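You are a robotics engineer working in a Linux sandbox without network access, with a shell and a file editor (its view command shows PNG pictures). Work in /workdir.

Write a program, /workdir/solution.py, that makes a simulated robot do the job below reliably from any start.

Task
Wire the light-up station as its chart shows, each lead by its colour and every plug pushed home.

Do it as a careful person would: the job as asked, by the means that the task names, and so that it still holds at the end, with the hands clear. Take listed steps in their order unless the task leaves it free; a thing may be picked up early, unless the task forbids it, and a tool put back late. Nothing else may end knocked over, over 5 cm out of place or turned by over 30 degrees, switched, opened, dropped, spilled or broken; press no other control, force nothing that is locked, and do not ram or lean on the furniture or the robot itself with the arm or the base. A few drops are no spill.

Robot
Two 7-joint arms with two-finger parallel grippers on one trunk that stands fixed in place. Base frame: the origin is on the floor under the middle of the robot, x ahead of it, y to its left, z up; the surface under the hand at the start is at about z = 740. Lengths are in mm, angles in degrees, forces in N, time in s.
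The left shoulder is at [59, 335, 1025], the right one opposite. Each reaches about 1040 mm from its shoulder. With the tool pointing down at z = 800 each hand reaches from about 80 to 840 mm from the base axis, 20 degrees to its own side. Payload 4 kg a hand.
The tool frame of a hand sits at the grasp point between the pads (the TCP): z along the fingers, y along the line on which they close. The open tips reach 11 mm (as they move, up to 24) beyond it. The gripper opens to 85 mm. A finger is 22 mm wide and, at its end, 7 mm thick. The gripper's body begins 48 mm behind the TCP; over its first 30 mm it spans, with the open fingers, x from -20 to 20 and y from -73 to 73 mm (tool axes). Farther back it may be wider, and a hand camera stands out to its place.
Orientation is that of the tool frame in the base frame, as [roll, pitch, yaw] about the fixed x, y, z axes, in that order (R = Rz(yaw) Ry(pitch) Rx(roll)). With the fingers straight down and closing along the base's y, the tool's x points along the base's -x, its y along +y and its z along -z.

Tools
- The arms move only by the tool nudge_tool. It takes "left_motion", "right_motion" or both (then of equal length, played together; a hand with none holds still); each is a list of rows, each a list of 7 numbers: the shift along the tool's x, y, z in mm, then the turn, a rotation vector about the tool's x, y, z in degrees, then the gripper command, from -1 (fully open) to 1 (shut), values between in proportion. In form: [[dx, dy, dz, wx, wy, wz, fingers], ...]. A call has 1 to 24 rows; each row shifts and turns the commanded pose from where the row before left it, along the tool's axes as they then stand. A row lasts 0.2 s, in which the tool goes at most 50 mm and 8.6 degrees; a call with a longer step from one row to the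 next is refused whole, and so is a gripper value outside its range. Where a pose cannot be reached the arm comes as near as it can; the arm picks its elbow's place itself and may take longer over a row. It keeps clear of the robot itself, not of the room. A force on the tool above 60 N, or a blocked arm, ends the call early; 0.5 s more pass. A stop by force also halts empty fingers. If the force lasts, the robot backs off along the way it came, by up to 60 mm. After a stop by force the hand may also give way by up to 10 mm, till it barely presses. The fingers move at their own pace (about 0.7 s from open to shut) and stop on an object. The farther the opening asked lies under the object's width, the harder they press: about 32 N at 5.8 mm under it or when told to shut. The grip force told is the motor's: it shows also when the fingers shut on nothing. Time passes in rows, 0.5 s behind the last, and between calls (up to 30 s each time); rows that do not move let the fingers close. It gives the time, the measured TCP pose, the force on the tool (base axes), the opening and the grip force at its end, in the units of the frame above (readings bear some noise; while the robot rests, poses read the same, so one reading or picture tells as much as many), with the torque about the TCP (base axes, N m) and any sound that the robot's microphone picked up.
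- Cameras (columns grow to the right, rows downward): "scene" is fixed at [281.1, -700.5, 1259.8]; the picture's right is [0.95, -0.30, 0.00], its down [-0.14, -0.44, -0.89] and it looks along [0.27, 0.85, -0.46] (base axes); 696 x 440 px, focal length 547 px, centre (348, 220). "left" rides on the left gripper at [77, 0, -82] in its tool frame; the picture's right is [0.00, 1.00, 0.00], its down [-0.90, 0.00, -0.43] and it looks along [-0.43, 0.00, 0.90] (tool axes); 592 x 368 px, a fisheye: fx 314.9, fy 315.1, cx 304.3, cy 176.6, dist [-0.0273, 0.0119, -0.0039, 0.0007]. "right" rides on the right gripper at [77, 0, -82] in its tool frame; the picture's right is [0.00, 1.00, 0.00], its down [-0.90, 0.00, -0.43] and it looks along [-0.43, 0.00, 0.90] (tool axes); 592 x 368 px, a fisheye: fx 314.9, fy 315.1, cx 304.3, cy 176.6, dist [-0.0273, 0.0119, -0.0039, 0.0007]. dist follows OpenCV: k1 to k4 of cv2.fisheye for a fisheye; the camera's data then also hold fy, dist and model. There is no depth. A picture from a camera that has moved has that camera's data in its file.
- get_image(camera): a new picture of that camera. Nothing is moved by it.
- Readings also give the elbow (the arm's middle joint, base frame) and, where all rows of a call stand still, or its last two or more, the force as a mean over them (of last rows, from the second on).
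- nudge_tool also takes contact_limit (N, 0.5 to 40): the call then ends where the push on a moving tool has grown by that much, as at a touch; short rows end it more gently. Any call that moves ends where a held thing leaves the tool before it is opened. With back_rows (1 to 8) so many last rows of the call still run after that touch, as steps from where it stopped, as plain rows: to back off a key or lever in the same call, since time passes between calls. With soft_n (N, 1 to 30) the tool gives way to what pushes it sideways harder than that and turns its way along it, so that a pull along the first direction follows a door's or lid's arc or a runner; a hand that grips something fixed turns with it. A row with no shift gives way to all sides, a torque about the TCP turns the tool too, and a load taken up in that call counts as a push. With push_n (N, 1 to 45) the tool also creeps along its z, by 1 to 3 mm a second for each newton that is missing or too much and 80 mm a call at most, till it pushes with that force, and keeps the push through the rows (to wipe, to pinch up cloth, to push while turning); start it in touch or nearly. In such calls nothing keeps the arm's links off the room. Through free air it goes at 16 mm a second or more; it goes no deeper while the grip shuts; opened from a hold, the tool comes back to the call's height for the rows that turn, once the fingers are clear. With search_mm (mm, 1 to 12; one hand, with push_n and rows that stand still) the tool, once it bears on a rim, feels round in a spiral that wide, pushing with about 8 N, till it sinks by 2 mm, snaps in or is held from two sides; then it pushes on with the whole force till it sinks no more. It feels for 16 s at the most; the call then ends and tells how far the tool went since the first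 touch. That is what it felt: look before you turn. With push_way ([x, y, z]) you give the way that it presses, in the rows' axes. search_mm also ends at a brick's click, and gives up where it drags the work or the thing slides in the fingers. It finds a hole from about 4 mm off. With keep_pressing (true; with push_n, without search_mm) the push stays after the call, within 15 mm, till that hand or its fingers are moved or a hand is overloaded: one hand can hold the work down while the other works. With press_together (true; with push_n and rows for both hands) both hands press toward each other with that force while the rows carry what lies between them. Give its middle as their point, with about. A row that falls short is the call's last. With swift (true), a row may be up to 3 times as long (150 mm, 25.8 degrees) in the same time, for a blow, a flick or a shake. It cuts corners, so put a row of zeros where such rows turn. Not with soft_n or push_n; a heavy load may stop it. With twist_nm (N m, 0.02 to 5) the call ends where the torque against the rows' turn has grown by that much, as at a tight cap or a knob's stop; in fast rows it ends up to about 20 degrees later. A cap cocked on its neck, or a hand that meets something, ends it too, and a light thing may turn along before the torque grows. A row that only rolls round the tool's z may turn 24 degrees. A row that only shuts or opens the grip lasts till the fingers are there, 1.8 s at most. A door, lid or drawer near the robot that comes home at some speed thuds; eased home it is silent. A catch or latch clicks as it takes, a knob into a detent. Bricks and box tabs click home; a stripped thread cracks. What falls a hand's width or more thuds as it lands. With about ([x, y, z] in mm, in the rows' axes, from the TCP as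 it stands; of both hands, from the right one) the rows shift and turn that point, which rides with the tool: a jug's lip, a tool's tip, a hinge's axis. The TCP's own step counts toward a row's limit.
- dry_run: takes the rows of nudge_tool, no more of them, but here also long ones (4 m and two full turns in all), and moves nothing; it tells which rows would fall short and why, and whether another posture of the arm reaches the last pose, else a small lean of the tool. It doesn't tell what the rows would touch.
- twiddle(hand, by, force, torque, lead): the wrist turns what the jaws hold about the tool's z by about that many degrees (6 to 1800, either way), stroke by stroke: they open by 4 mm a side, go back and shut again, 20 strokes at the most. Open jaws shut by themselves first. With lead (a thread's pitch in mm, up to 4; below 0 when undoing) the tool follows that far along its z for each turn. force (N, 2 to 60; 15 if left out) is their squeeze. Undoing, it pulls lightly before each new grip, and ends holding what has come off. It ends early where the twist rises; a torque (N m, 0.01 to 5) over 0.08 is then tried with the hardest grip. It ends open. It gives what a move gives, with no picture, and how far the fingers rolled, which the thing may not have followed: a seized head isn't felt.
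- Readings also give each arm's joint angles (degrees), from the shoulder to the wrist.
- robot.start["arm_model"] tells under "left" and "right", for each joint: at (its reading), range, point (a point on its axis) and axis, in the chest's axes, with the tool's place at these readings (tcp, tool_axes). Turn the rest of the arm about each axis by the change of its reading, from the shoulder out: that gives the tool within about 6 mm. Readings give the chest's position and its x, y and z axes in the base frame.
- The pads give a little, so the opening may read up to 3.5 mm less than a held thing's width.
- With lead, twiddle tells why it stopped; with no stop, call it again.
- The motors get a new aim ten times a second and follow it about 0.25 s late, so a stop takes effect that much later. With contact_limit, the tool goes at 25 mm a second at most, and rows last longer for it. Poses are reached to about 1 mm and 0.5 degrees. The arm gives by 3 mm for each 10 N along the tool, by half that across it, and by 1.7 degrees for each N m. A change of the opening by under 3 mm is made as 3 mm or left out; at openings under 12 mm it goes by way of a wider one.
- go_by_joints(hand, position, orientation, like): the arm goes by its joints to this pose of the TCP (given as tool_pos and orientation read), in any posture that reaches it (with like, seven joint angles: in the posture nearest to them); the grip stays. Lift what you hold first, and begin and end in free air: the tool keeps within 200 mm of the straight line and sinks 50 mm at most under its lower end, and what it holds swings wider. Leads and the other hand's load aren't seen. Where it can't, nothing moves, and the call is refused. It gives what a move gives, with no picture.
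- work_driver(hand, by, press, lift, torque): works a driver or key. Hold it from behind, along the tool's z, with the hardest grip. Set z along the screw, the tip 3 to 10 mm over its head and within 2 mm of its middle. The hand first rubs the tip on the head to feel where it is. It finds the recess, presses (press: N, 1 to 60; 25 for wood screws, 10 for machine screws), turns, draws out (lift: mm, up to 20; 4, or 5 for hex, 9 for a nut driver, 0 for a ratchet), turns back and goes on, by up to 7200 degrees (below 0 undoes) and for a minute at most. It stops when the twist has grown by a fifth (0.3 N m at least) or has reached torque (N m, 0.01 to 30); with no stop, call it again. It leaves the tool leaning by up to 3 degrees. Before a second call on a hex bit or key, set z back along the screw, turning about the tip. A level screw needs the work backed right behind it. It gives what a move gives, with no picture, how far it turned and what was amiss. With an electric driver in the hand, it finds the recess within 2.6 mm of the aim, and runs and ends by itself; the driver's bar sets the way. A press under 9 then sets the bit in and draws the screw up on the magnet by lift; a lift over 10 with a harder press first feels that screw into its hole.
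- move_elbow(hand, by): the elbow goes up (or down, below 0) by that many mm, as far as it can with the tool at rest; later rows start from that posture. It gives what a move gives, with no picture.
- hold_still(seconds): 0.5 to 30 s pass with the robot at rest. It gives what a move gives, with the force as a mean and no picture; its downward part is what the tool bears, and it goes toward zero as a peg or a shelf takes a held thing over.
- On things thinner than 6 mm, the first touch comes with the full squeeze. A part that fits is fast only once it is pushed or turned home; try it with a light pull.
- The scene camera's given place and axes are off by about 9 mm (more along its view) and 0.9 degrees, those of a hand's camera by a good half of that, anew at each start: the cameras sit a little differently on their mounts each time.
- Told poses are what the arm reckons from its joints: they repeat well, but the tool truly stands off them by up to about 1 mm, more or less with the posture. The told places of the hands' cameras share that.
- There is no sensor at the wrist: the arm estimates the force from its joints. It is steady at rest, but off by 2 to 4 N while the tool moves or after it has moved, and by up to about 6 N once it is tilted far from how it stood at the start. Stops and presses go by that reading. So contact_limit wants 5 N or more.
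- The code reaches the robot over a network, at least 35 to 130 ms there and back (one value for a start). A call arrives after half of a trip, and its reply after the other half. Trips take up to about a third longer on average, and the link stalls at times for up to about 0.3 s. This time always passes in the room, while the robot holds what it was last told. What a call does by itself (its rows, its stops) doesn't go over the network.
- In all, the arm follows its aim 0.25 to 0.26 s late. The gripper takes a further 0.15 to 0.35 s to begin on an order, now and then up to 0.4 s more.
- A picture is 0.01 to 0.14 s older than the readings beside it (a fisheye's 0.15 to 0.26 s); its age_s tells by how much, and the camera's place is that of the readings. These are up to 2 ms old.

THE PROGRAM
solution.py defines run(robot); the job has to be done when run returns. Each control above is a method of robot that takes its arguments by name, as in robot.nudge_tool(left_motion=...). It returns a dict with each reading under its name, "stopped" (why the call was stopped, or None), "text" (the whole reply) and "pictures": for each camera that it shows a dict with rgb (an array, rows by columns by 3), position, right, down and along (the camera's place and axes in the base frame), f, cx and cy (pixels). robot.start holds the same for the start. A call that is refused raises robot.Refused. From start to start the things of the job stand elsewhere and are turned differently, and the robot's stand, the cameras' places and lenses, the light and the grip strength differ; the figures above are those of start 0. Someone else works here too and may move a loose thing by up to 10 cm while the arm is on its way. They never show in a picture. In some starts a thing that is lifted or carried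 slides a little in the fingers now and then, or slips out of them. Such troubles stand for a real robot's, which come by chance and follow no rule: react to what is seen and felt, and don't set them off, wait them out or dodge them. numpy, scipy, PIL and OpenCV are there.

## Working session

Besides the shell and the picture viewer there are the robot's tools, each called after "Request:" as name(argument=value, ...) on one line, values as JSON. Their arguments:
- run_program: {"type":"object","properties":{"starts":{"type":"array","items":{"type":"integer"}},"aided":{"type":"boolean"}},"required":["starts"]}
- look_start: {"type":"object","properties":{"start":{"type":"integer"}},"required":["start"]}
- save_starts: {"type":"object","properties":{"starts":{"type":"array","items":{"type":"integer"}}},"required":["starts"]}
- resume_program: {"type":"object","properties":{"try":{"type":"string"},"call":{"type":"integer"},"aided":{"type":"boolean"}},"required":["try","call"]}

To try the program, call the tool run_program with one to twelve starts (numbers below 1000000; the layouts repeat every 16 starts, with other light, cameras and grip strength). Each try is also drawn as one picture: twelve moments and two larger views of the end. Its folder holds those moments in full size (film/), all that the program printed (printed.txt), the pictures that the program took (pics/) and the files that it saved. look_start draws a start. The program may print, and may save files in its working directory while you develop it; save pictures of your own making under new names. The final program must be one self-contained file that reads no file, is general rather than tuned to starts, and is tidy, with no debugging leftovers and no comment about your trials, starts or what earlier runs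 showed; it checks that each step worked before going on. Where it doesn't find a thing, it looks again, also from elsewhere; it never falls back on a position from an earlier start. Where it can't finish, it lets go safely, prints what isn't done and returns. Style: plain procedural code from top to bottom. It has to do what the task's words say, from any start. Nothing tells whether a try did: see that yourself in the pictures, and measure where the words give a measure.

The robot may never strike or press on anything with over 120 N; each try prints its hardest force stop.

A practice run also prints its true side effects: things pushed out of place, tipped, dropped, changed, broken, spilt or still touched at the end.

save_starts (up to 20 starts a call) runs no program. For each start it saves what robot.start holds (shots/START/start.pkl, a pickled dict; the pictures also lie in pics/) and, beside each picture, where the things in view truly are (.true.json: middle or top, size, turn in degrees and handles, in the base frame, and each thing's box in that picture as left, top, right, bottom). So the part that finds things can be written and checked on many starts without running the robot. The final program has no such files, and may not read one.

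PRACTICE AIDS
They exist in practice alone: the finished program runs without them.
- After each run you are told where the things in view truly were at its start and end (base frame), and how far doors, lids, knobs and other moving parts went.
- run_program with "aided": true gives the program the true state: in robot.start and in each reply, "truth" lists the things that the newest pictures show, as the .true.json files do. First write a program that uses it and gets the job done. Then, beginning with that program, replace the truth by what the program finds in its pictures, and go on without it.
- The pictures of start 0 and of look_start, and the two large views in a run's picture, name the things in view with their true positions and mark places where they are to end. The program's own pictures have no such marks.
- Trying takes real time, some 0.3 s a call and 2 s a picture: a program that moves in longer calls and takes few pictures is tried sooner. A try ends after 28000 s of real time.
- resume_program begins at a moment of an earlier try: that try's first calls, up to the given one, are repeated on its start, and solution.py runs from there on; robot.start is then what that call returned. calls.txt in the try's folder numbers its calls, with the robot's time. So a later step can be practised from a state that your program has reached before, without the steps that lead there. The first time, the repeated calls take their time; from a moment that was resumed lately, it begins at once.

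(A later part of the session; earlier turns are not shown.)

View /workdir/v/a.png

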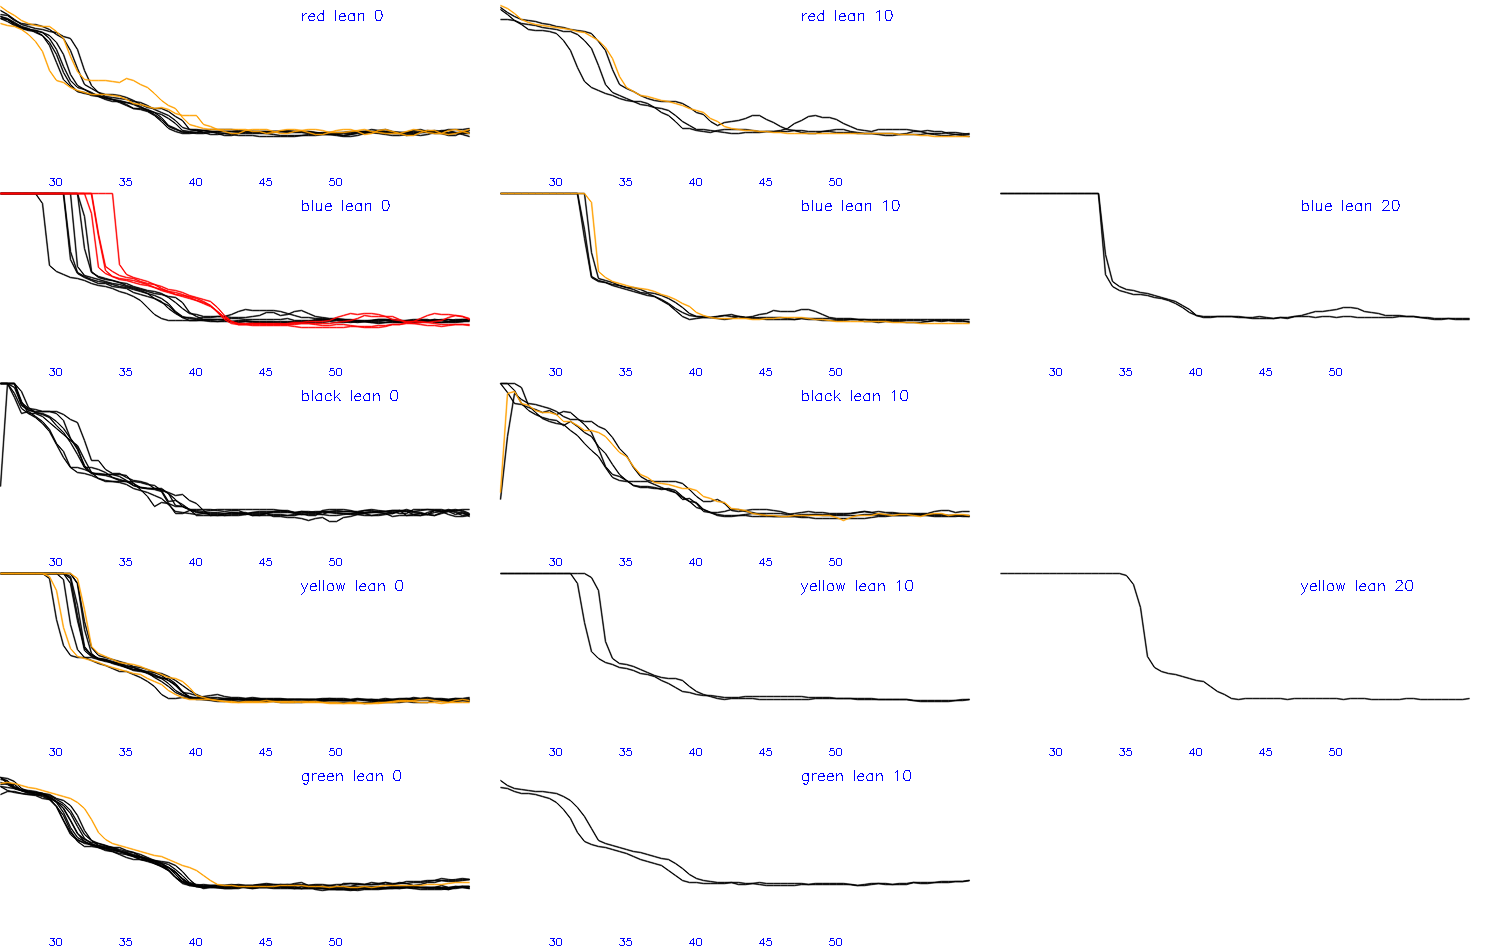

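```bash
cd /workdir && md5sum solution.py sol_039.py && wc -l solution.py src/*.py && cat src/a_head.py && cat src/c_do.py
```

```text
3ab3b09e8e867b075fec9170e6a5c563  solution.py
3ab3b09e8e867b075fec9170e6a5c563  sol_039.py
   940 solution.py
   351 src/a_head.py
   122 src/b_see.py
   470 src/c_do.py
    53 src/dev.py
    12 src/t_survey.py
    17 src/x_drop.py
    20 src/x_held.py
    19 src/x_lay.py
    42 src/x_misc.py
    13 src/x_post.py
    41 src/x_push.py
    10 src/x_res.py
    27 src/x_roll.py
    14 src/x_sock.py
  2151 total
"""Wires the light-up station: five leads, ten plugs, as the chart shows.

Each hand first measures the row of sockets with its camera.  Then, lead by lead, the
robot looks over the mat, clears what is in the way, takes a plug in each hand and
pushes both in till they snap.

All planning is done in the station's frame: its origin lies on the table under the
front of the boxes, x points into the boxes, y to the left and z up.  A hand's
attitude is [yaw, lean, tilt]: the yaw is the way a held plug points, the lean turns
the hand about the line on which the fingers close, the tilt about the plug's axis.
"""
import contextlib
import itertools

import cv2
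import numpy as np
from scipy.optimize import least_squares
from scipy.spatial.transform import Rotation

# Socket: place along the row, width, height (0: round), contrast of hole and of rim.
SOCKETS = {
    'supply 12V': (259, 5.8, 0, -1, 0),
    'supply 3V': (217, 5.8, 0, -1, 0),
    'supply LED': (175, 5.8, 0, -1, 0),
    'jig LOGIC': (110, 5.8, 0, -1, 0.8),
    'jig LAMP': (66, 5.8, 0, -1, 0.8),
    'jig SYNC': (22, 3.8, 0, -1, 0.8),
    'jig DATA': (-22, 12.3, 9, -1, 0.8),
    'jig VIDEO': (-66, 14.3, 5.3, -1, 0.8),
    'generator VIDEO': (-130, 14.3, 5.3, -0.25, 1),
    'generator DATA': (-172, 12.3, 9, -0.25, 1),
    'generator AUX': (-214, 3.8, 0, -0.25, 1),
    'generator SYNC': (-256, 3.8, 0, -0.25, 1),
}
CHART = {
    'red': ('supply LED', 'jig LAMP'),
    'black': ('supply 3V', 'jig LOGIC'),
    'blue': ('generator VIDEO', 'jig VIDEO'),
    'yellow': ('generator DATA', 'jig DATA'),
    'green': ('generator SYNC', 'jig SYNC'),
}
# Plug: width and height of its body, length of its metal tip.
PLUGS = {'red': (12, 12, 10), 'blue': (20, 11, 10), 'black': (12, 12, 10),
         'yellow': (15, 12, 14), 'green': (11, 11, 15)}
KEYED = ('blue', 'yellow')
HALF_BODY = 14      # half the length of a plug's body
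CORD = 360          # length of a lead's cord
SPAN = 403          # between the middles of the two plugs of a straight lead
SOCKET_HEIGHT = 36
TABLE_HEIGHT = 740
FINGERTIP = 24      # beyond the TCP, with the fingers nearly shut
SIDES = {'left': 1, 'right': -1}
# Pose (x, y, z, yaw) in the base frame round which the station is looked for.
WORKSPACE = np.array([660, 0, TABLE_HEIGHT, 0])
# Poses (x, y, z, yaw, lean) of the left hand for measuring the sockets; the right hand mirrors them.
CLOSE_VIEWS = ((-60, -50, 100, 25, 25), (-60, 0, 100, 0, 30), (-90, 90, 75, 0, 30), (-60, 180, 100, -10, 25),
               (-40, 80, 110, 0, 5), (-50, 120, 105, 35, 15), (-110, 150, 110, 80, 20))
# Places of the left hand for looking over the mat.
SURVEY_VIEWS = ((-200, 150, 275), (-165, 115, 245), (-260, 140, 320))
# Joint angles of a parked arm; from this posture it reaches the whole station.
PARKED_JOINTS = np.array([-20, 14, -25, 106, 6, 62, 128])
# Offsets (y, z) at which a socket is felt for, and changes of attitude that free a wedged plug.
PROBES = ((0, 0), (0, 2), (0, -2), (2, 0), (-2, 0), (0, 4), (0, -4), (2, 2), (-2, 2), (2, -2), (-2, -2))
ROCKING = ((0, 0, 0), (0, 0, 3), (0, 0, -3), (0, 3, 0), (0, -3, 0), (2, 0, 0), (-2, 0, 0))
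UP = np.array([0, 0, 1.0])

# The last reply, what was heard, which sockets are done, and each hand's aim, hold and calibration.
state = {}


# ---------------------------------------------------------------- moving

def wrap(angle):
    return (angle + 180) % 360 - 180


def heading(yaw):
    return np.array([np.cos(np.radians(yaw)), np.sin(np.radians(yaw)), 0])


def axes(attitude):
    yaw, lean, tilt = attitude
    return Rotation.from_euler('ZXY', [yaw, tilt, 180 - lean], degrees=True).as_matrix()


def to_station(station, position, turn):
    """Takes a pose from the base frame to that of a station at [x, y, z, yaw]."""
    back = Rotation.from_euler('z', -station[3], degrees=True).as_matrix()
    return back @ (position - station[:3]), back @ turn


def base_pose(hand):
    reply = state['reply']
    turn = Rotation.from_euler('xyz', reply[hand + '_orientation'], degrees=True)
    return np.array(reply[hand + '_tool_pos'], float), turn.as_matrix()


def pose(hand, near=None):
    """Where the hand is: its position, and its attitude counted within half a turn of near or of its aim."""
    position, turn = to_station(state[hand]['station'], *base_pose(hand))
    yaw, tilt, pitch = Rotation.from_matrix(turn).as_euler('ZXY', degrees=True)
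    near = state[hand]['aim'][1] if near is None else near
    return position, near + wrap(np.array([yaw, 180 - pitch, tilt]) - near)


def force(hand):
    return np.array(state['reply'][hand + '_wrist_force'], float)


def note(reply):
    """Keeps a reply and its sounds; a pop means that some plug has been pulled out."""
    state['reply'] = reply
    heard = ' '.join(line for line in reply['text'].splitlines() if line.startswith('heard'))
    state['heard'] += heard
    if 'pop' in heard:
        state['doubted'] |= set(state['home'])


def send(robot, rows, **limits):
    """Plays the rows of each hand; returns whether they all ran.  A stop in free air may have loosened any plug."""
    reply = robot.nudge_tool(**{hand + '_motion': part for hand, part in rows.items()}, **limits)
    note(reply)
    if reply['stopped'] and not limits:
        state['doubted'] |= set(state['home'])
    return not reply['stopped'] and 'out of reach' not in reply['text']


def move(robot, goals, step=40, **limits):
    """Moves the hands together, each straight to its (position, attitude); returns whether they got there."""
    starts = {hand: np.concatenate(state[hand]['aim']) for hand in goals}
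    ways = {hand: np.concatenate(goals[hand]) - starts[hand] for hand in goals}
    count = 1 + int(max(max(np.linalg.norm(way[:3]) / step, np.abs(way[3:]).sum() / 7.5) for way in ways.values()))
    rows = {hand: [] for hand in goals}
    for hand, way in ways.items():
        turns = [axes(starts[hand][3:] + way[3:] * i / count) for i in range(count + 1)]
        for before, after in zip(turns, turns[1:]):
            twist = Rotation.from_matrix(before.T @ after).as_rotvec(degrees=True)
            rows[hand].append([*(before.T @ way[:3] / count).tolist(), *twist.tolist(), fingers(hand)])
    for first in range(0, count, 24):
        arrived = send(robot, {hand: part[first:first + 24] for hand, part in rows.items()}, **limits)
        for hand, way in ways.items():
            aim = starts[hand] + way * min(1, (first + 24) / count)
            state[hand]['aim'] = aim[:3], aim[3:]
            # Rows go on from the commanded pose: the reading replaces it after a stop, and trims it in free air.
            if not arrived:
                state[hand]['aim'] = pose(hand)
            elif not limits:
                aim += min(0.7, np.linalg.norm(way[:3]) / 150) * (np.concatenate(pose(hand)) - aim)
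                state[hand]['aim'] = aim[:3], aim[3:]
        if not arrived:
            return False
    return True


def fingers(hand):
    return 1 - 2 * state[hand]['gap'] / 85


def grip(robot, hand, gap):
    """Drives the fingers to that gap and returns the opening that they reach."""
    state[hand]['gap'] = gap
    send(robot, {hand: [[0, 0, 0, 0, 0, 0, fingers(hand)]]})
    return state['reply'][hand + '_opening']


def rise(robot, *hands):
    """Lifts those hands that are low straight up, clear of the boxes."""
    low = {hand: state[hand]['aim'] for hand in hands if state[hand]['aim'][0][2] < 115}
    if low:
        move(robot, {hand: ([*position[:2], 130], attitude) for hand, (position, attitude) in low.items()})


def park(robot, *hands):
    """Takes the hands out to their sides, and brings an arm that is in an awkward posture into the usual one."""
    goals = {hand: (np.array([-240, 330 * SIDES[hand], 240]), np.array([45 * SIDES[hand], 0, 0])) for hand in hands}
    rise(robot, *hands)
    move(robot, goals)
    for hand, (position, attitude) in goals.items():
        if abs(state['reply'][hand + '_joint angles'] - PARKED_JOINTS).max() > 40:
            station = state[hand]['station']
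            place = station[:3] + Rotation.from_euler('z', station[3], degrees=True).apply(position)
            turn = Rotation.from_matrix(axes(attitude + [station[3], 0, 0])).as_euler('xyz', degrees=True)
            with contextlib.suppress(robot.Refused):
                note(robot.go_by_joints(hand=hand, position=place.tolist(), orientation=turn.tolist(),
                                        like=PARKED_JOINTS.tolist()))
                state[hand]['aim'] = pose(hand, attitude)


# ---------------------------------------------------------------- cameras

def shoot(robot, hand):
    """A picture from the hand at rest, with the pose of that hand in the base frame."""
    note(robot.hold_still(seconds=0.5))
    picture = dict(robot.get_image(camera=hand)['pictures'][hand])
    picture['rgb'] = np.ascontiguousarray(picture['rgb'], np.float32)
    picture['hand'], picture['tool'] = hand, base_pose(hand)
    return picture


def told_mount(hand, picture):
    position, turn = base_pose(hand)
    view = Rotation.from_matrix(np.column_stack([picture['right'], picture['down'], picture['along']]))
    return turn.T @ (np.array(picture['position']) - position), turn.T @ view.as_matrix()


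def camera_pose(picture):
    own = state[picture['hand']]
    position, turn = to_station(own['station'], *picture['tool'])
    place, view = own['mount']
    error = Rotation.from_rotvec(own['mount error'][3:], degrees=True).as_matrix()
    return position + turn @ (place + own['mount error'][:3]), turn @ view @ error


def project(picture, points):
    position, view = camera_pose(picture)
    x, y, z = np.moveaxis((points - position) @ view, -1, 0)
    radius = np.hypot(x, y) + 1e-9
    angle = np.arctan2(radius, z)
    scale = angle * np.polyval([*picture['dist'][::-1], 1], angle ** 2) / radius
    return np.stack([picture['cx'] + picture['f'] * scale * x, picture['cy'] + picture['fy'] * scale * y], -1)


def sample(picture, points):
    """The picture's colours at a grid of points; NaN where they are out of view."""
    pixels = project(picture, points).astype(np.float32)
    return cv2.remap(picture['rgb'], pixels[..., 0], pixels[..., 1], cv2.INTER_LINEAR, borderValue=(np.nan,) * 3)


def grid(xs, ys, zs):
    return np.stack(np.meshgrid(xs, ys, zs, indexing='ij'), -1).astype(float).squeeze()


def ticks(half, pitch=1.0):
    return np.arange(-int(half / pitch), int(half / pitch) + 1) * pitch


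# ---------------------------------------------------------------- finding the station

def socket_place(name):
    return np.array([0, SOCKETS[name][0], SOCKET_HEIGHT], float)


def socket_pattern(name, pitch, blur):
    _, width, height, hole_shade, rim_shade = SOCKETS[name]
    y, z = np.meshgrid(ticks(width / 2 + 3, pitch), ticks((height or width) / 2 + 3, pitch), indexing='ij')
    outside = np.maximum(abs(y) - width / 2, abs(z) - height / 2) if height else np.hypot(y, z) - width / 2
    hole = np.clip(0.5 - outside / pitch, 0, 1)
    rim = np.clip(0.5 - (outside - 0.7) / pitch, 0, 1) - hole
    return cv2.GaussianBlur((hole_shade * hole + rim_shade * rim).astype(np.float32), (0, 0), blur / pitch)


def shade(picture, points):
    return np.nan_to_num(sample(picture, points)[..., 1:].mean(-1))


def search_station(picture):
    """Tries places and turns of the row of sockets against one picture; returns the best."""
    ys, zs = ticks(560, 0.7), SOCKET_HEIGHT + ticks(130, 0.7)
    wall = shade(picture, grid(0, ys, zs))
    eye = camera_pose(picture)[0]
    x, y, z, yaw = np.meshgrid(ticks(130, 4), ticks(200, 4), ticks(20, 10), np.radians(ticks(12, 1.5)), indexing='ij')
    score = -0.02 * abs(z)
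    for name in SOCKETS:
        pattern = socket_pattern(name, 0.7, 0.7)
        match = cv2.dilate(cv2.matchTemplate(wall, pattern, cv2.TM_CCOEFF_NORMED), np.ones((7, 7), np.uint8))
        along = SOCKETS[name][0]
        scale = -eye[0] / np.maximum(x - along * np.sin(yaw) - eye[0], 50)
        row = (eye[1] + (y + along * np.cos(yaw) - eye[1]) * scale - ys[0]) / 0.7 - pattern.shape[0] // 2
        column = (eye[2] + (z + SOCKET_HEIGHT - eye[2]) * scale - zs[0]) / 0.7 - pattern.shape[1] // 2
        score = score + np.maximum(match, 0)[np.clip(row.round().astype(int), 0, match.shape[0] - 1),
                                             np.clip(column.round().astype(int), 0, match.shape[1] - 1)] ** 2
    best = np.unravel_index(score.argmax(), score.shape)
    return np.array([x[best], y[best], z[best], np.degrees(yaw[best])])


def spot_socket(picture, name, radius):
    """The pixel of a socket's middle, looked for within that radius of where it should be."""
    place = socket_place(name)
    sight = place - camera_pose(picture)[0]
    if sight[0] < 0.55 * np.linalg.norm(sight):
        return None
    pattern = socket_pattern(name, 0.25, 0.4)
    patch = place + grid(0, *(ticks(radius + size // 2 * 0.25, 0.25) for size in pattern.shape))
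    match = cv2.matchTemplate(shade(picture, patch), pattern, cv2.TM_CCOEFF_NORMED)
    i, j = np.unravel_index(match.argmax(), match.shape)
    if match[i, j] < 0.7 or not (0 < i < len(match) - 1 and 0 < j < len(match) - 1):
        return None
    shift = [k + (a - c) / (2 * (a - 2 * b + c) - 1e-9)
             for k, (a, b, c) in ((i, match[i - 1:i + 2, j]), (j, match[i, j - 1:j + 2]))]
    return project(picture, place + np.array([0, *shift]) * 0.25 - [0, radius, radius])


def fit_station(hand, pictures):
    """Fits the station's pose and the camera's mount to the sockets; returns how many sightings agree."""
    own = state[hand]

    def misses(values):
        own['station'], own['mount error'] = values[:4], values[4:]
        pixels = [(project(picture, places) - seen).ravel() for picture, places, seen in sightings]
        priors = [values[4:] * [0.05, 0.05, 0.05, 0.5, 0.5, 0.5], [2 * (values[2] - TABLE_HEIGHT)]]
        return np.concatenate(pixels + priors)

    for radius in (10, 4, 2):
        sightings = []
        for picture in pictures:
            found = [(socket_place(name), spot_socket(picture, name, radius)) for name in SOCKETS]
            found = [pair for pair in found if pair[1] is not None]
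            if found:
                sightings.append((picture, *map(np.array, zip(*found))))
        if not sightings:
            return 0
        fit = least_squares(misses, np.r_[own['station'], own['mount error']], loss='cauchy', f_scale=1 + radius / 4)
        errors = misses(fit.x)[:-7].reshape(-1, 2)
    own['aim'] = pose(hand)
    return int((np.linalg.norm(errors, axis=1) < 2).sum())
< truncated lines 335-504 >
...       cost += 1e4 * (np.linalg.norm(places - socket_place(name), axis=-1) > CORD - 10)
    ends = [(plug, places)]
    for other in plugs:
        if other is not plug and other['colour'] == plug['colour']:
            apart = other['place'] - places
            distance = np.linalg.norm(apart, axis=-1) + 1e-9
            ends.append((other, places + apart * np.minimum(1, SPAN / distance)[..., None]))
            cost += 3 * np.maximum(0, SPAN - 20 - distance)
    for end, place in ends:
        cost += 20 * (trouble(end, place, plugs, order, 6) - trouble(end, end['place'], plugs, order, 6))
        cells = np.clip((place - points[0, 0])[..., :2].astype(int), 0, np.array(cords.shape) - 1)
        cost += 400 * cv2.blur(cords, (45, 17))[cells[..., 0], cells[..., 1]]
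    return places[np.unravel_index(cost.argmin(), cost.shape)], -cost.min()


def choose_shift(plugs, order):
    """The plug and place that best ease a loose lead that lies badly, or None."""
    badly = {plug['colour'] for plug in plugs
             if len(open_sockets(plug['colour'])) == 2 and trouble(plug, plug['place'], plugs, order, 0) > 0}
    options = [(plug, *clear_spot(plug, plugs, order)) for plug in plugs
               if plug['colour'] in badly and finger_clearance(plug, plug['place'], plugs) >= 0]
    options = [option for option in options if option[2] > 0]
    return max(options, key=lambda option: option[2])[:2] if options else None


# ---------------------------------------------------------------- handling plugs

def holding(hold):
    return abs(state['reply'][hold['hand'] + '_opening'] - PLUGS[hold['colour']][0]) < 1.6


def let_go(robot, hold):
    state[hold['hand']]['hold'] = None
    grip(robot, hold['hand'], PLUGS[hold['colour']][0] + 9)
    park(robot, hold['hand'])


def draw_back(robot, hold, forward):
    """Pinches the cord behind a plug that the fingers can't get at, and gently draws the plug back into the open."""
    hand, attitude = hold['hand'], hold['attitude']
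    behind = hold['position'] - 36 * forward - 3 * UP
    grip(robot, hand, 26)
    rise(robot, hand)
    move(robot, {hand: (behind + 100 * UP, attitude)})
    move(robot, {hand: (behind, attitude)}, step=5, contact_limit=9)
    if pose(hand)[0][2] - behind[2] < 8:
        grip(robot, hand, 0)
        move(robot, {hand: (behind - 45 * forward + 10 * UP, attitude)}, step=2, contact_limit=8)


def straddle(robot, hold, plug, covered):
    """Brings the open fingers down on both sides of the plug; returns whether they got there.

    Where a cord lies across the plug, they come down ahead of it and slide back, to push the cord out of the grip.
    """
    hand, position, attitude = hold['hand'], hold['position'], hold['attitude']
    ahead = 28 * covered * heading(plug['yaw'])
    if tilt_needed(dict(plug, place=plug['place'] + ahead)) > tilt_needed(plug):
        return False
    state[hand]['gap'] = PLUGS[plug['colour']][0] + 8
    move(robot, {hand: (position + ahead + 50 * UP, attitude)})
    move(robot, {hand: (position + ahead, attitude)}, step=4, contact_limit=9)
    if covered:
        move(robot, {hand: (position, attitude)}, step=3, contact_limit=9)
    return abs(pose(hand)[0] - position).max() < 4


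def take(robot, plug, hands, socket=None):
    """Looks at the plug from close by and grips it; returns the hold, or None."""
    hold, colour = plan_hold(plug, hands, socket), plug['colour']
    if not hold:
        return None
    hand = hold['hand']
    state[hand]['gap'] = 50
    move(robot, {hand: (hold['position'] - 110 * axes(hold['attitude'])[:, 2], hold['attitude'])})
    points = grid(plug['place'][0] + ticks(55), plug['place'][1] + ticks(55), 6)
    tint = tints(top_view(shoot(robot, hand), points))
    seen = [near for near in find_plugs(tint, points, colour)
            if np.linalg.norm(near['place'] - plug['place']) < 20 and abs(near['yaw'] - plug['yaw']) < 30]
    if not seen:
        park(robot, hand)
        return None
    plug = seen[0]
    hold = plan_hold(plug, [hand], socket) or hold
    if straddle(robot, hold, plug, hidden_area(tint, points, plug) > 8):
        grip(robot, hand, 0)
        if holding(hold):
            state[hand]['hold'] = hold
            return hold
    draw_back(robot, hold, heading(plug['yaw']))
    let_go(robot, hold)
    return None


def rake(robot, plug):
    """Hooks the shut fingers behind the cord of a plug that lies by the boxes and draws it forward."""
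    hand = 'left' if plug['place'][1] > 0 else 'right'
    attitude = np.array([90, 0, -27]) * SIDES[hand]
    tip = plug['place'] - 30 * heading(plug['yaw'])
    tip[0], tip[2] = min(tip[0] + 17, -10), 4.5
    position = tip - FINGERTIP * axes(attitude)[:, 2]
    state[hand]['gap'] = 0
    move(robot, {hand: (position + [-15, 0, 110], attitude)})
    move(robot, {hand: (position + 50 * UP, attitude)})
    move(robot, {hand: (position, attitude)}, step=4, contact_limit=7)
    position = pose(hand)[0] + [-40 - tip[0], 0, 0]
    move(robot, {hand: (position, attitude)}, step=4, contact_limit=10)
    move(robot, {hand: (position + [5, 0, 0], attitude)})
    park(robot, hand)


def carry(robot, goals, step=25):
    """Moves the holds that still have their plugs to their goals."""
    for _ in range(4):
        ways = {hold['hand']: (position, attitude) for hold, position, attitude in goals if holding(hold)}
        if not ways or move(robot, ways, step):
            break


def lay_down(robot, hold):
    """Lowers the plug onto the mat where the hand is, if it is still held, and frees the hand."""
    hand = hold['hand']
    position, attitude = state[hand]['aim']
    position = np.array([*position[:2], hold['position'][2] + 0.5])
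    carry(robot, [(hold, position + 25 * UP, attitude)])
    if holding(hold) and not move(robot, {hand: (position, attitude)}, step=3, contact_limit=8):
        # A plug that touches early hangs tail down in the fingers; drawing it forward levels it on the mat.
        forward = heading(attitude[0] + hold['square'][0])
        move(robot, {hand: (position + 20 * forward, attitude)}, step=2, contact_limit=20)
    let_go(robot, hold)


def put_back(robot, hold, plugs):
    """Lays the plug on a clear part of the mat if it is still held, and frees the hand."""
    (x, y, z), attitude = state[hold['hand']]['aim']
    carry(robot, [(hold, [min(x, -45), y, z], attitude)])
    position = np.array([min(x, -90), y, max(z, 80)])
    carry(robot, [(hold, position, attitude)])
    colour = hold['colour']
    plug = {'colour': colour, 'place': position * [1, 1, 0], 'yaw': attitude[0]}
    spot = clear_spot(plug, [other for other in plugs if other['colour'] != colour], [colour])[0]
    carry(robot, [(hold, [*spot[:2], 80], attitude)])
    lay_down(robot, hold)


def shift(robot, plug, spot):
    """Lifts a plug a little and lays it down at the spot, or where it meets something on the way."""
    hold = take(robot, plug, SIDES)
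    if not hold:
        return
    lifted = hold['position'] + 18 * UP
    carry(robot, [(hold, lifted, hold['attitude'])])
    if holding(hold):
        move(robot, {hold['hand']: (lifted + spot - plug['place'], hold['attitude'])}, step=5, contact_limit=12)
    lay_down(robot, hold)


def ease_off(robot, hold):
    """Leaves only a little push on the plug, so that the hand does not draw it back before letting go."""
    move(robot, {hold['hand']: (pose(hold['hand'])[0] + [2, 0, 0], hold['square'])})


def probe(robot, hold, y, z):
    """Touches the box with the plug's tip at that offset from the socket; returns how far the tip went in."""
    hand, tip = hold['hand'], PLUGS[hold['colour']][2]
    back = seated(hold, [-tip - 5, y, z])[0]
    position = state[hand]['aim'][0]
    if position[0] > back[0]:
        move(robot, {hand: ([back[0], *position[1:]], hold['square'])})
    move(robot, {hand: (back, hold['square'])})
    state['heard'] = ''
    move(robot, {hand: seated(hold, [10, y, z])}, step=2.5, contact_limit=18)
    return pose(hand)[0][0] - seated(hold, [-tip, 0, 0])[0][0]


def press(robot, hold, y, z):
    """Presses the plug harder and harder, rocking it and giving way to side loads; returns whether it snapped in."""
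    hand = hold['hand']
    for beyond, rocking in itertools.product((14, 24), ROCKING):
        move(robot, {hand: seated(hold, [beyond, y, z], rocking)}, step=2.5, contact_limit=35)
        if 'snap' in state['heard'] or not holding(hold):
            break
        y, z = (y, z) + 0.2 * force(hand)[1:]
    ease_off(robot, hold)
    return 'snap' in state['heard']


def plug_in(robot, hold):
    """Feels for the socket round the place where it should be and pushes the plug home; returns whether it snapped."""
    carry(robot, [(hold, *seated(hold, [-75, 0, 35]))])
    carry(robot, [(hold, *seated(hold, [-PLUGS[hold['colour']][2] - 14, 0, 0]))])
    depths, presses = {}, 0
    for offset in PROBES:
        if not holding(hold) or presses == 2:
            return False
        depths[offset] = probe(robot, hold, *offset)
        if depths[offset] > 3 or 'snap' in state['heard']:
            presses += 1
            if press(robot, hold, *offset):
                return True
    deepest = max(depths, key=depths.get)
    probe(robot, hold, *deepest)
    return press(robot, hold, *deepest)


def connect(robot, hold, plugs):
    """Plugs the held plug in and notes how it sits, or else lays it down again."""
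    if plug_in(robot, hold):
        hold['shoulder'] = axes(hold['square']).T @ (socket_place(hold['socket']) - pose(hold['hand'])[0])
        state['home'][hold['socket']] = hold
        let_go(robot, hold)
    else:
        put_back(robot, hold, plugs)


def take_ends(robot, colour, plugs):
    """Grips both ends of a lead that lies stretched out, else one; returns the holds, that for the jig last."""
    sockets = sorted(open_sockets(colour), key=lambda name: -SOCKETS[name][0])
    ends = sorted((plug for plug in plugs if plug['colour'] == colour), key=lambda plug: -plug['place'][1])
    if len(ends) == 2 and ends[0]['place'][1] - ends[1]['place'][1] > 280:
        jobs = list(zip(ends, (['left'], ['right']), sockets))
    else:
        jobs = [(ends[0], SIDES, sockets[0 if ends[0]['place'][1] > 0 else -1])]
    holds = []
    for job in jobs:
        hold = take(robot, *job)
        if not hold:
            for other in holds:
                let_go(robot, other)
            return []
        holds.append(hold)
    return sorted(holds, key=lambda hold: hold['socket'].startswith('jig'))


def wire(robot, colour, plugs):
    """Takes the lead's loose ends, draws it out from under the loops and plugs it in."""
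    holds = take_ends(robot, colour, plugs)
    if not holds:
        return
    carry(robot, [(hold, hold['position'] + [-5, 0, 45], hold['attitude']) for hold in holds])
    if sum(map(holding, holds)) == 2 and state['home'] and max(hold['position'][0] for hold in holds) > -215:
        carry(robot, [(hold, [-250, *hold['position'][1:]] + 55 * UP, hold['attitude']) for hold in holds])
    if not all(map(holding, holds)):
        for hold in sorted(holds, key=holding):
            put_back(robot, hold, plugs)
        return
    y, side = SOCKETS[holds[0]['socket']][0], SIDES[holds[0]['hand']]
    goals = [(holds[0], [-130, y, 120], holds[0]['square'] + [20 * side, 0, 0])]
    goals += [(hold, [-190, y - 270 * side, 120], hold['square'] - [60 * side, 0, 0]) for hold in holds[1:]]
    carry(robot, goals)
    for hold in holds:
        connect(robot, hold, plugs)


def recheck(robot, socket, plugs):
    """Tries a plug that may have come loose with a light pull; if it follows or is gone, its socket is open again."""
    hold = state['home'].pop(socket)
    hand = hold['hand']
    state[hand]['gap'] = PLUGS[hold['colour']][0] + 9
    move(robot, {hand: seated(hold, [-3, 0, 80])})
    move(robot, {hand: seated(hold, [-3, 0, 0])}, step=5, contact_limit=9)
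    grip(robot, hand, 0)
    state['heard'] = ''
    if not holding(hold):
        let_go(robot, hold)
    elif move(robot, {hand: seated(hold, [-25, 0, 0])}, step=1.5, contact_limit=10) or 'pop' in state['heard']:
        move(robot, {hand: seated(hold, [-25, 0, 0])}, step=5)
        connect(robot, hold, plugs)
    else:
        move(robot, {hand: seated(hold, [8, 0, 0])}, step=2.5, contact_limit=30)
        ease_off(robot, hold)
        state['home'][socket] = hold
        let_go(robot, hold)


# ---------------------------------------------------------------- the job

def wire_all(robot):
    """Looks, and then rechecks, clears or wires one thing, till nothing is left to do or to try."""
    tries, shifts, rechecks = dict.fromkeys(CHART, 0), 0, 0
    while True:
        for viewpoint in SURVEY_VIEWS:
            plugs, crossings = survey(robot, *viewpoint)
            if len(plugs) + len(state['home']) == 2 * len(CHART):
                break
        if state['doubted'] and rechecks < 6:
            rechecks += 1
            for socket in sorted(state['doubted'] & set(state['home'])):
                recheck(robot, socket, plugs)
            state['doubted'] = set()
            continue
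        plugs = [plug for plug in plugs if tries[plug['colour']] < 7]
        if not plugs:
            return
        order = choose_order([colour for colour in CHART if any(plug['colour'] == colour for plug in plugs)],
                             plugs, crossings)
        cramped = [plug for plug in plugs
                   if tilt_needed(plug) > (6 if plug['colour'] in KEYED or tries[plug['colour']] else 16)]
        easing = choose_shift(plugs, order)
        if cramped and shifts < 15:
            shifts += 1
            rake(robot, cramped[0])
        elif easing and shifts < 15:
            shifts += 1
            shift(robot, *easing)
        else:
            tries[order[0]] += 1
            wire(robot, order[0], plugs)


def give_up(robot):
    """Lays down the plugs that the hands hold, opens the fingers and takes the hands away."""
    for hand in SIDES:
        state[hand]['aim'] = pose(hand)
        if state[hand]['hold']:
            put_back(robot, state[hand]['hold'], [])
        else:
            grip(robot, hand, min(85, state['reply'][hand + '_opening'] + 9))
    park(robot, *SIDES)


def run(robot):
    state.update({'reply': robot.start, 'heard': '', 'home': {}, 'doubted': set()})
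    for hand in SIDES:
        state[hand] = {'gap': 85, 'hold': None, 'mount': told_mount(hand, robot.start['pictures'][hand])}
        assume_station(hand, WORKSPACE)
    try:
        park(robot, *SIDES)
        if find_station(robot):
            wire_all(robot)
        else:
            print('The sockets were not found.')
    except robot.Refused as refusal:
        print('The robot refused a move:', refusal)
        give_up(robot)
    missing = [f'{colour} to {name}' for colour in CHART for name in open_sockets(colour)]
    print('Not plugged in: ' + ', '.join(missing) if missing else 'All five leads are plugged in.')
```

```bash
cd /workdir && sed -n 330,351p src/a_head.py && cat src/b_see.py && sed -n 1,75p src/c_do.py
```

```text
        assume_station(hand, guess + search_station(pictures[0]))
        if fit_station(hand, pictures) < 5:
            continue
        for x, y, z, yaw, lean in CLOSE_VIEWS:
            move(robot, {hand: ([x, y * side, z], [yaw * side, lean, 0])})
            pictures.append(shoot(robot, hand))
        if fit_station(hand, pictures) >= 20:
            park(robot, hand)
            return True
    assume_station(hand, guess)
    park(robot, hand)
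    return False


def find_station(robot):
    """One hand finds the station and the other starts from there; returns whether both have measured it."""
    for first, second in itertools.permutations(SIDES):
        if calibrate(robot, first, WORKSPACE) and calibrate(robot, second, state[first]['station']):
            return True
    return False


# ---------------------------------------------------------------- finding the leads

def ramp(value, low, high):
    return np.clip((value - low) / (high - low), 0, 1)


def top_view(picture, points):
    """The picture on a grid over the table, its colours in proportion to those of the mat around."""
    colours = sample(picture, grid(np.arange(-280, -10, 4), ticks(280, 4), 0)).reshape(-1, 3)
    colours = colours[colours[:, 1] > 1.25 * colours[:, 0]]
    mat = np.median(colours, 0) if len(colours) else np.ones(3)
    view = np.nan_to_num((sample(picture, points) + 2) / (mat + 2), nan=1)
    light = np.where(points[..., 0] < 0, view[..., 1], 1)
    light = cv2.medianBlur(np.clip(100 * light, 45, 160).astype(np.uint8), 51) / 100
    return (view / light[..., None]).astype(np.float32)


def tints(view):
    """How much each point of a top view looks like each lead, from 0 to 1."""
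    red, green, blue = np.moveaxis(np.log(view), -1, 0)
    warm, cool = red - green, blue - green
    return {'red': ramp(warm, 0.8, 1.2) * ramp(cool, -0.6, -0.35),
            'blue': ramp(cool, 0.2, 0.45),
            'black': (ramp(warm - green, 0.45, 0.8) * ramp(warm, -0.08, 0.1) * ramp(-warm, -0.9, -0.65)
                      * ramp(-green, 0.25, 0.45) * ramp(-abs(cool), -0.3, -0.18)),
            'yellow': ramp(-cool, 0.35, 0.65) * ramp(warm, 0.2, 0.45) * ramp(-warm, -1.3, -1.05),
            'green': ramp(-cool, 0.1, 0.28) * ramp(-warm, -0.25, -0.05)}


def uncovered(tint, colour):
    """A lead's tint, with the gaps filled in where another cord lies across it."""
    others = cv2.dilate(sum(tint[other] for other in tint if other != colour), np.ones((5, 5), np.uint8))
    closed = cv2.morphologyEx(tint[colour], cv2.MORPH_CLOSE, cv2.getStructuringElement(cv2.MORPH_ELLIPSE, (13, 13)))
    return np.maximum(tint[colour], np.minimum(closed, others))


def plug_pattern(colour, yaw):
    """Scores a plug's body and the root of its cord, with nothing of that colour round them."""
    x, y = np.meshgrid(ticks(30), ticks(30), indexing='ij')
    along, across = x * heading(yaw)[0] + y * heading(yaw)[1], abs(y * heading(yaw)[0] - x * heading(yaw)[1])
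    body = np.maximum(abs(along) - HALF_BODY, across - PLUGS[colour][0] / 2)
    root = np.maximum(abs(along + 20) - 8, across - 2.5)
    inside = ramp(-np.minimum(body, root), -0.5, 1.5)
    around = ramp(np.minimum(body, root), 0, 2.5) * ramp(-body, -11, -9)
    return ((inside - 0.7 * around) / inside.sum()).astype(np.float32)


def find_plugs(tint, points, colour):
    """The plugs of that colour that lie on the table, best first, in a map with a pitch of 1 mm."""
    _, height, tip = PLUGS[colour]
    yaws = np.arange(-180, 180, 4)
    patterns = np.array([plug_pattern(colour, yaw).ravel() for yaw in yaws])
    own = uncovered(tint, colour)
    cells = (cv2.blur(own, (7, 7)) > 0.5) & (points[..., 0] < -8) & (abs(points[..., 1]) < 305)
    windows = np.lib.stride_tricks.sliding_window_view(np.pad(own, 30), (61, 61))[cells]
    scores, places = windows.reshape(-1, 61 * 61) @ patterns.T, points[cells]
    plugs = []
    while scores.max(initial=0) > 0.5:
        cell, turn = np.unravel_index(scores.argmax(), scores.shape)
        if places[cell, 0] + (HALF_BODY + tip) * heading(yaws[turn])[0] < 6:
            plugs.append({'colour': colour, 'place': np.array([*places[cell, :2], height / 2]),
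                          'yaw': float(yaws[turn]), 'score': float(scores[cell, turn])})
        scores[np.linalg.norm(places - places[cell], axis=1) < 30] = 0
    return plugs


def hidden_area(tint, points, plug):
    """How many square mm of the plug's body lie under the cords of other leads."""
    along, across = ((points - plug['place']) @ heading(plug['yaw'] + turn) for turn in (0, 90))
    body = (abs(along) < HALF_BODY) & (abs(across) < PLUGS[plug['colour']][0] / 2 - 2)
    return (uncovered(tint, plug['colour']) - tint[plug['colour']])[body].sum()


def map_table(pictures):
    """A top view of the whole mat, each part taken from the nearer camera."""
    points = grid(np.arange(-330, 0), ticks(330), 6)
    left, right = (top_view(picture, points) for picture in pictures)
    share = ramp(points[..., 1:2], -10, 10).astype(np.float32)
    return share * left + (1 - share) * right, points


def trace_cord(tint, points, plugs):
    """The row of the map in which the cord runs, for each column between its two plugs."""
    cells = [(plug['place'] - points[0, 0])[:2].astype(int) for plug in plugs]
    (x0, y0), (x1, y1) = sorted(cells, key=lambda cell: cell[1])
    gain = cv2.GaussianBlur(tint, (0, 0), 1.2)
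    total = -abs(np.arange(len(gain)) - x0).astype(float)
    turns = []
    for column in range(y0, y1):
        options = np.array([np.roll(total, k) - 0.1 * abs(k) for k in (-1, 0, 1)])
        turns.append(options.argmax(0) - 1)
        total = options.max(0) + gain[:, column]
    rows, row = np.full(gain.shape[1], -1), x1
    for column in range(y1 - 1, y0 - 1, -1):
        rows[column] = row
        row = (row - turns[column - y0][row]) % len(gain)
    return rows


def find_crossings(view, tint, points, plugs):
    """Pairs (upper, lower) of loose leads of which one lies across the other: the upper one's colour shows there."""
    ends = {colour: [plug for plug in plugs if plug['colour'] == colour] for colour in CHART}
    cords = {colour: trace_cord(tint[colour], points, ends[colour]) for colour in CHART if len(ends[colour]) == 2}
    crossings = []
    for pair in itertools.combinations(cords, 2):
        shared = np.flatnonzero((cords[pair[0]] >= 0) & (cords[pair[1]] >= 0))
        if len(shared) < 20:
            continue
        apart = (cords[pair[0]] - cords[pair[1]])[shared]
        sides = np.sign(apart)
        middle = np.argmax(abs(2 * np.cumsum(sides) - sides - sides.sum()) - 0.01 * abs(apart))
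        if abs(apart[middle]) < 5:
            there = shared[max(0, middle - 4):middle + 5]
            unlike = {}
            for colour in pair:
                usual = np.median(view[cords[colour][shared], shared], 0)
                change = np.log(view[cords[colour][there], there] / usual)
                unlike[colour] = np.linalg.norm(change - 0.7 * change.mean(1, keepdims=True), axis=1).max()
            crossings.append(tuple(sorted(pair, key=unlike.get)))
    return crossings


def survey(robot, x, y, z):
    """Looks down on the mat with both hands; returns the loose plugs and how their leads cross."""
    rise(robot, *SIDES)
    for hand in SIDES:
        state[hand]['gap'] = 85
    move(robot, {hand: ([x, y * side, z], [0, 0, 0]) for hand, side in SIDES.items()})
    view, points = map_table([shoot(robot, hand) for hand in SIDES])
    park(robot, *SIDES)
    tint, plugs = tints(view), []
    for colour in CHART:
        seen, loose = find_plugs(tint, points, colour), len(open_sockets(colour))
        plugs += seen[:loose]
        if any(plug['score'] > 0.75 for plug in seen[loose:]):
            state['doubted'] |= set(CHART[colour]) & set(state['home'])
    state['map'] = tint, points
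    return plugs, find_crossings(view, tint, points, plugs)


# ---------------------------------------------------------------- planning

def open_sockets(colour):
    return [name for name in CHART[colour] if name not in state['home']]


def loop_clearance(colour, place):
    """How far a plug lying there keeps out of the room that the plugged-in lead's loop takes."""
    a, b = (SOCKETS[name][0] for name in CHART[colour])
    radius = abs(a - b) / 2 + 4
    tip = -37 - (CORD - 0.57 * abs(a - b)) / 2
    x, y = place[..., 0], place[..., 1]
    room = 12 + 6 * ramp(x, -185, -160) + 14 * ramp(x, -120, -85)
    return np.hypot(np.minimum(0, x - tip - radius), y - (a + b) / 2) - radius - room


def finger_clearance(plug, place, plugs):
    """How far the fingers keep off the plugs of other leads when they take the plug from there."""
    clearance = np.full(place.shape[:-1], 99.0)
    for other in plugs:
        if other['colour'] != plug['colour']:
            apart = other['place'] - place
            beside = (PLUGS[plug['colour']][0] + PLUGS[other['colour']][0]) / 2 + 12
            clearance = np.minimum(clearance, np.maximum(abs(apart @ heading(plug['yaw'])) - 38,
                                                         abs(apart @ heading(plug['yaw'] + 90)) - beside))
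    return clearance


def choose_order(colours, plugs, crossings):
    """Half-done leads first, upper leads before lower ones, and as little shifting out of the loops' way as can be."""
    done = [colour for colour in CHART if not open_sockets(colour)]
    slides = ticks(90, 10)

    def effort(colour, earlier):
        places = np.array([plug['place'] for plug in plugs if plug['colour'] == colour])[:, None] + grid(0, slides, 0)
        covered = abs(places[..., 1]) > 268
        for loop in done + list(earlier):
            covered |= loop_clearance(loop, places) < 0
        to_front = (covered * (50 + 3 * np.maximum(0, places[..., 0] + 210))).sum(0)
        cost = (to_front + abs(slides) + 30 * (slides != 0)).min()
        for other in earlier:
            cost += 2000 * (len(open_sockets(colour)) < len(open_sockets(other))) + 500 * ((colour, other) in crossings)
            cost += 5 * (list(PLUGS).index(colour) < list(PLUGS).index(other))
        return cost

    return min(itertools.permutations(colours),
               key=lambda order: sum(effort(colour, order[:i]) for i, colour in enumerate(order)))


def tilt_needed(plug):
    """How far the hand must tilt away from the boxes to get at the plug."""
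    along, across, _ = abs(heading(plug['yaw']))
    return float(np.clip((52 * across + 12 * along + 2 + plug['place'][0]) / (1.55 * across + 0.01), 0, 30))


def stretch(hand, position, attitude):
    """From the shoulder to the wrist, with the hand at that pose."""
```

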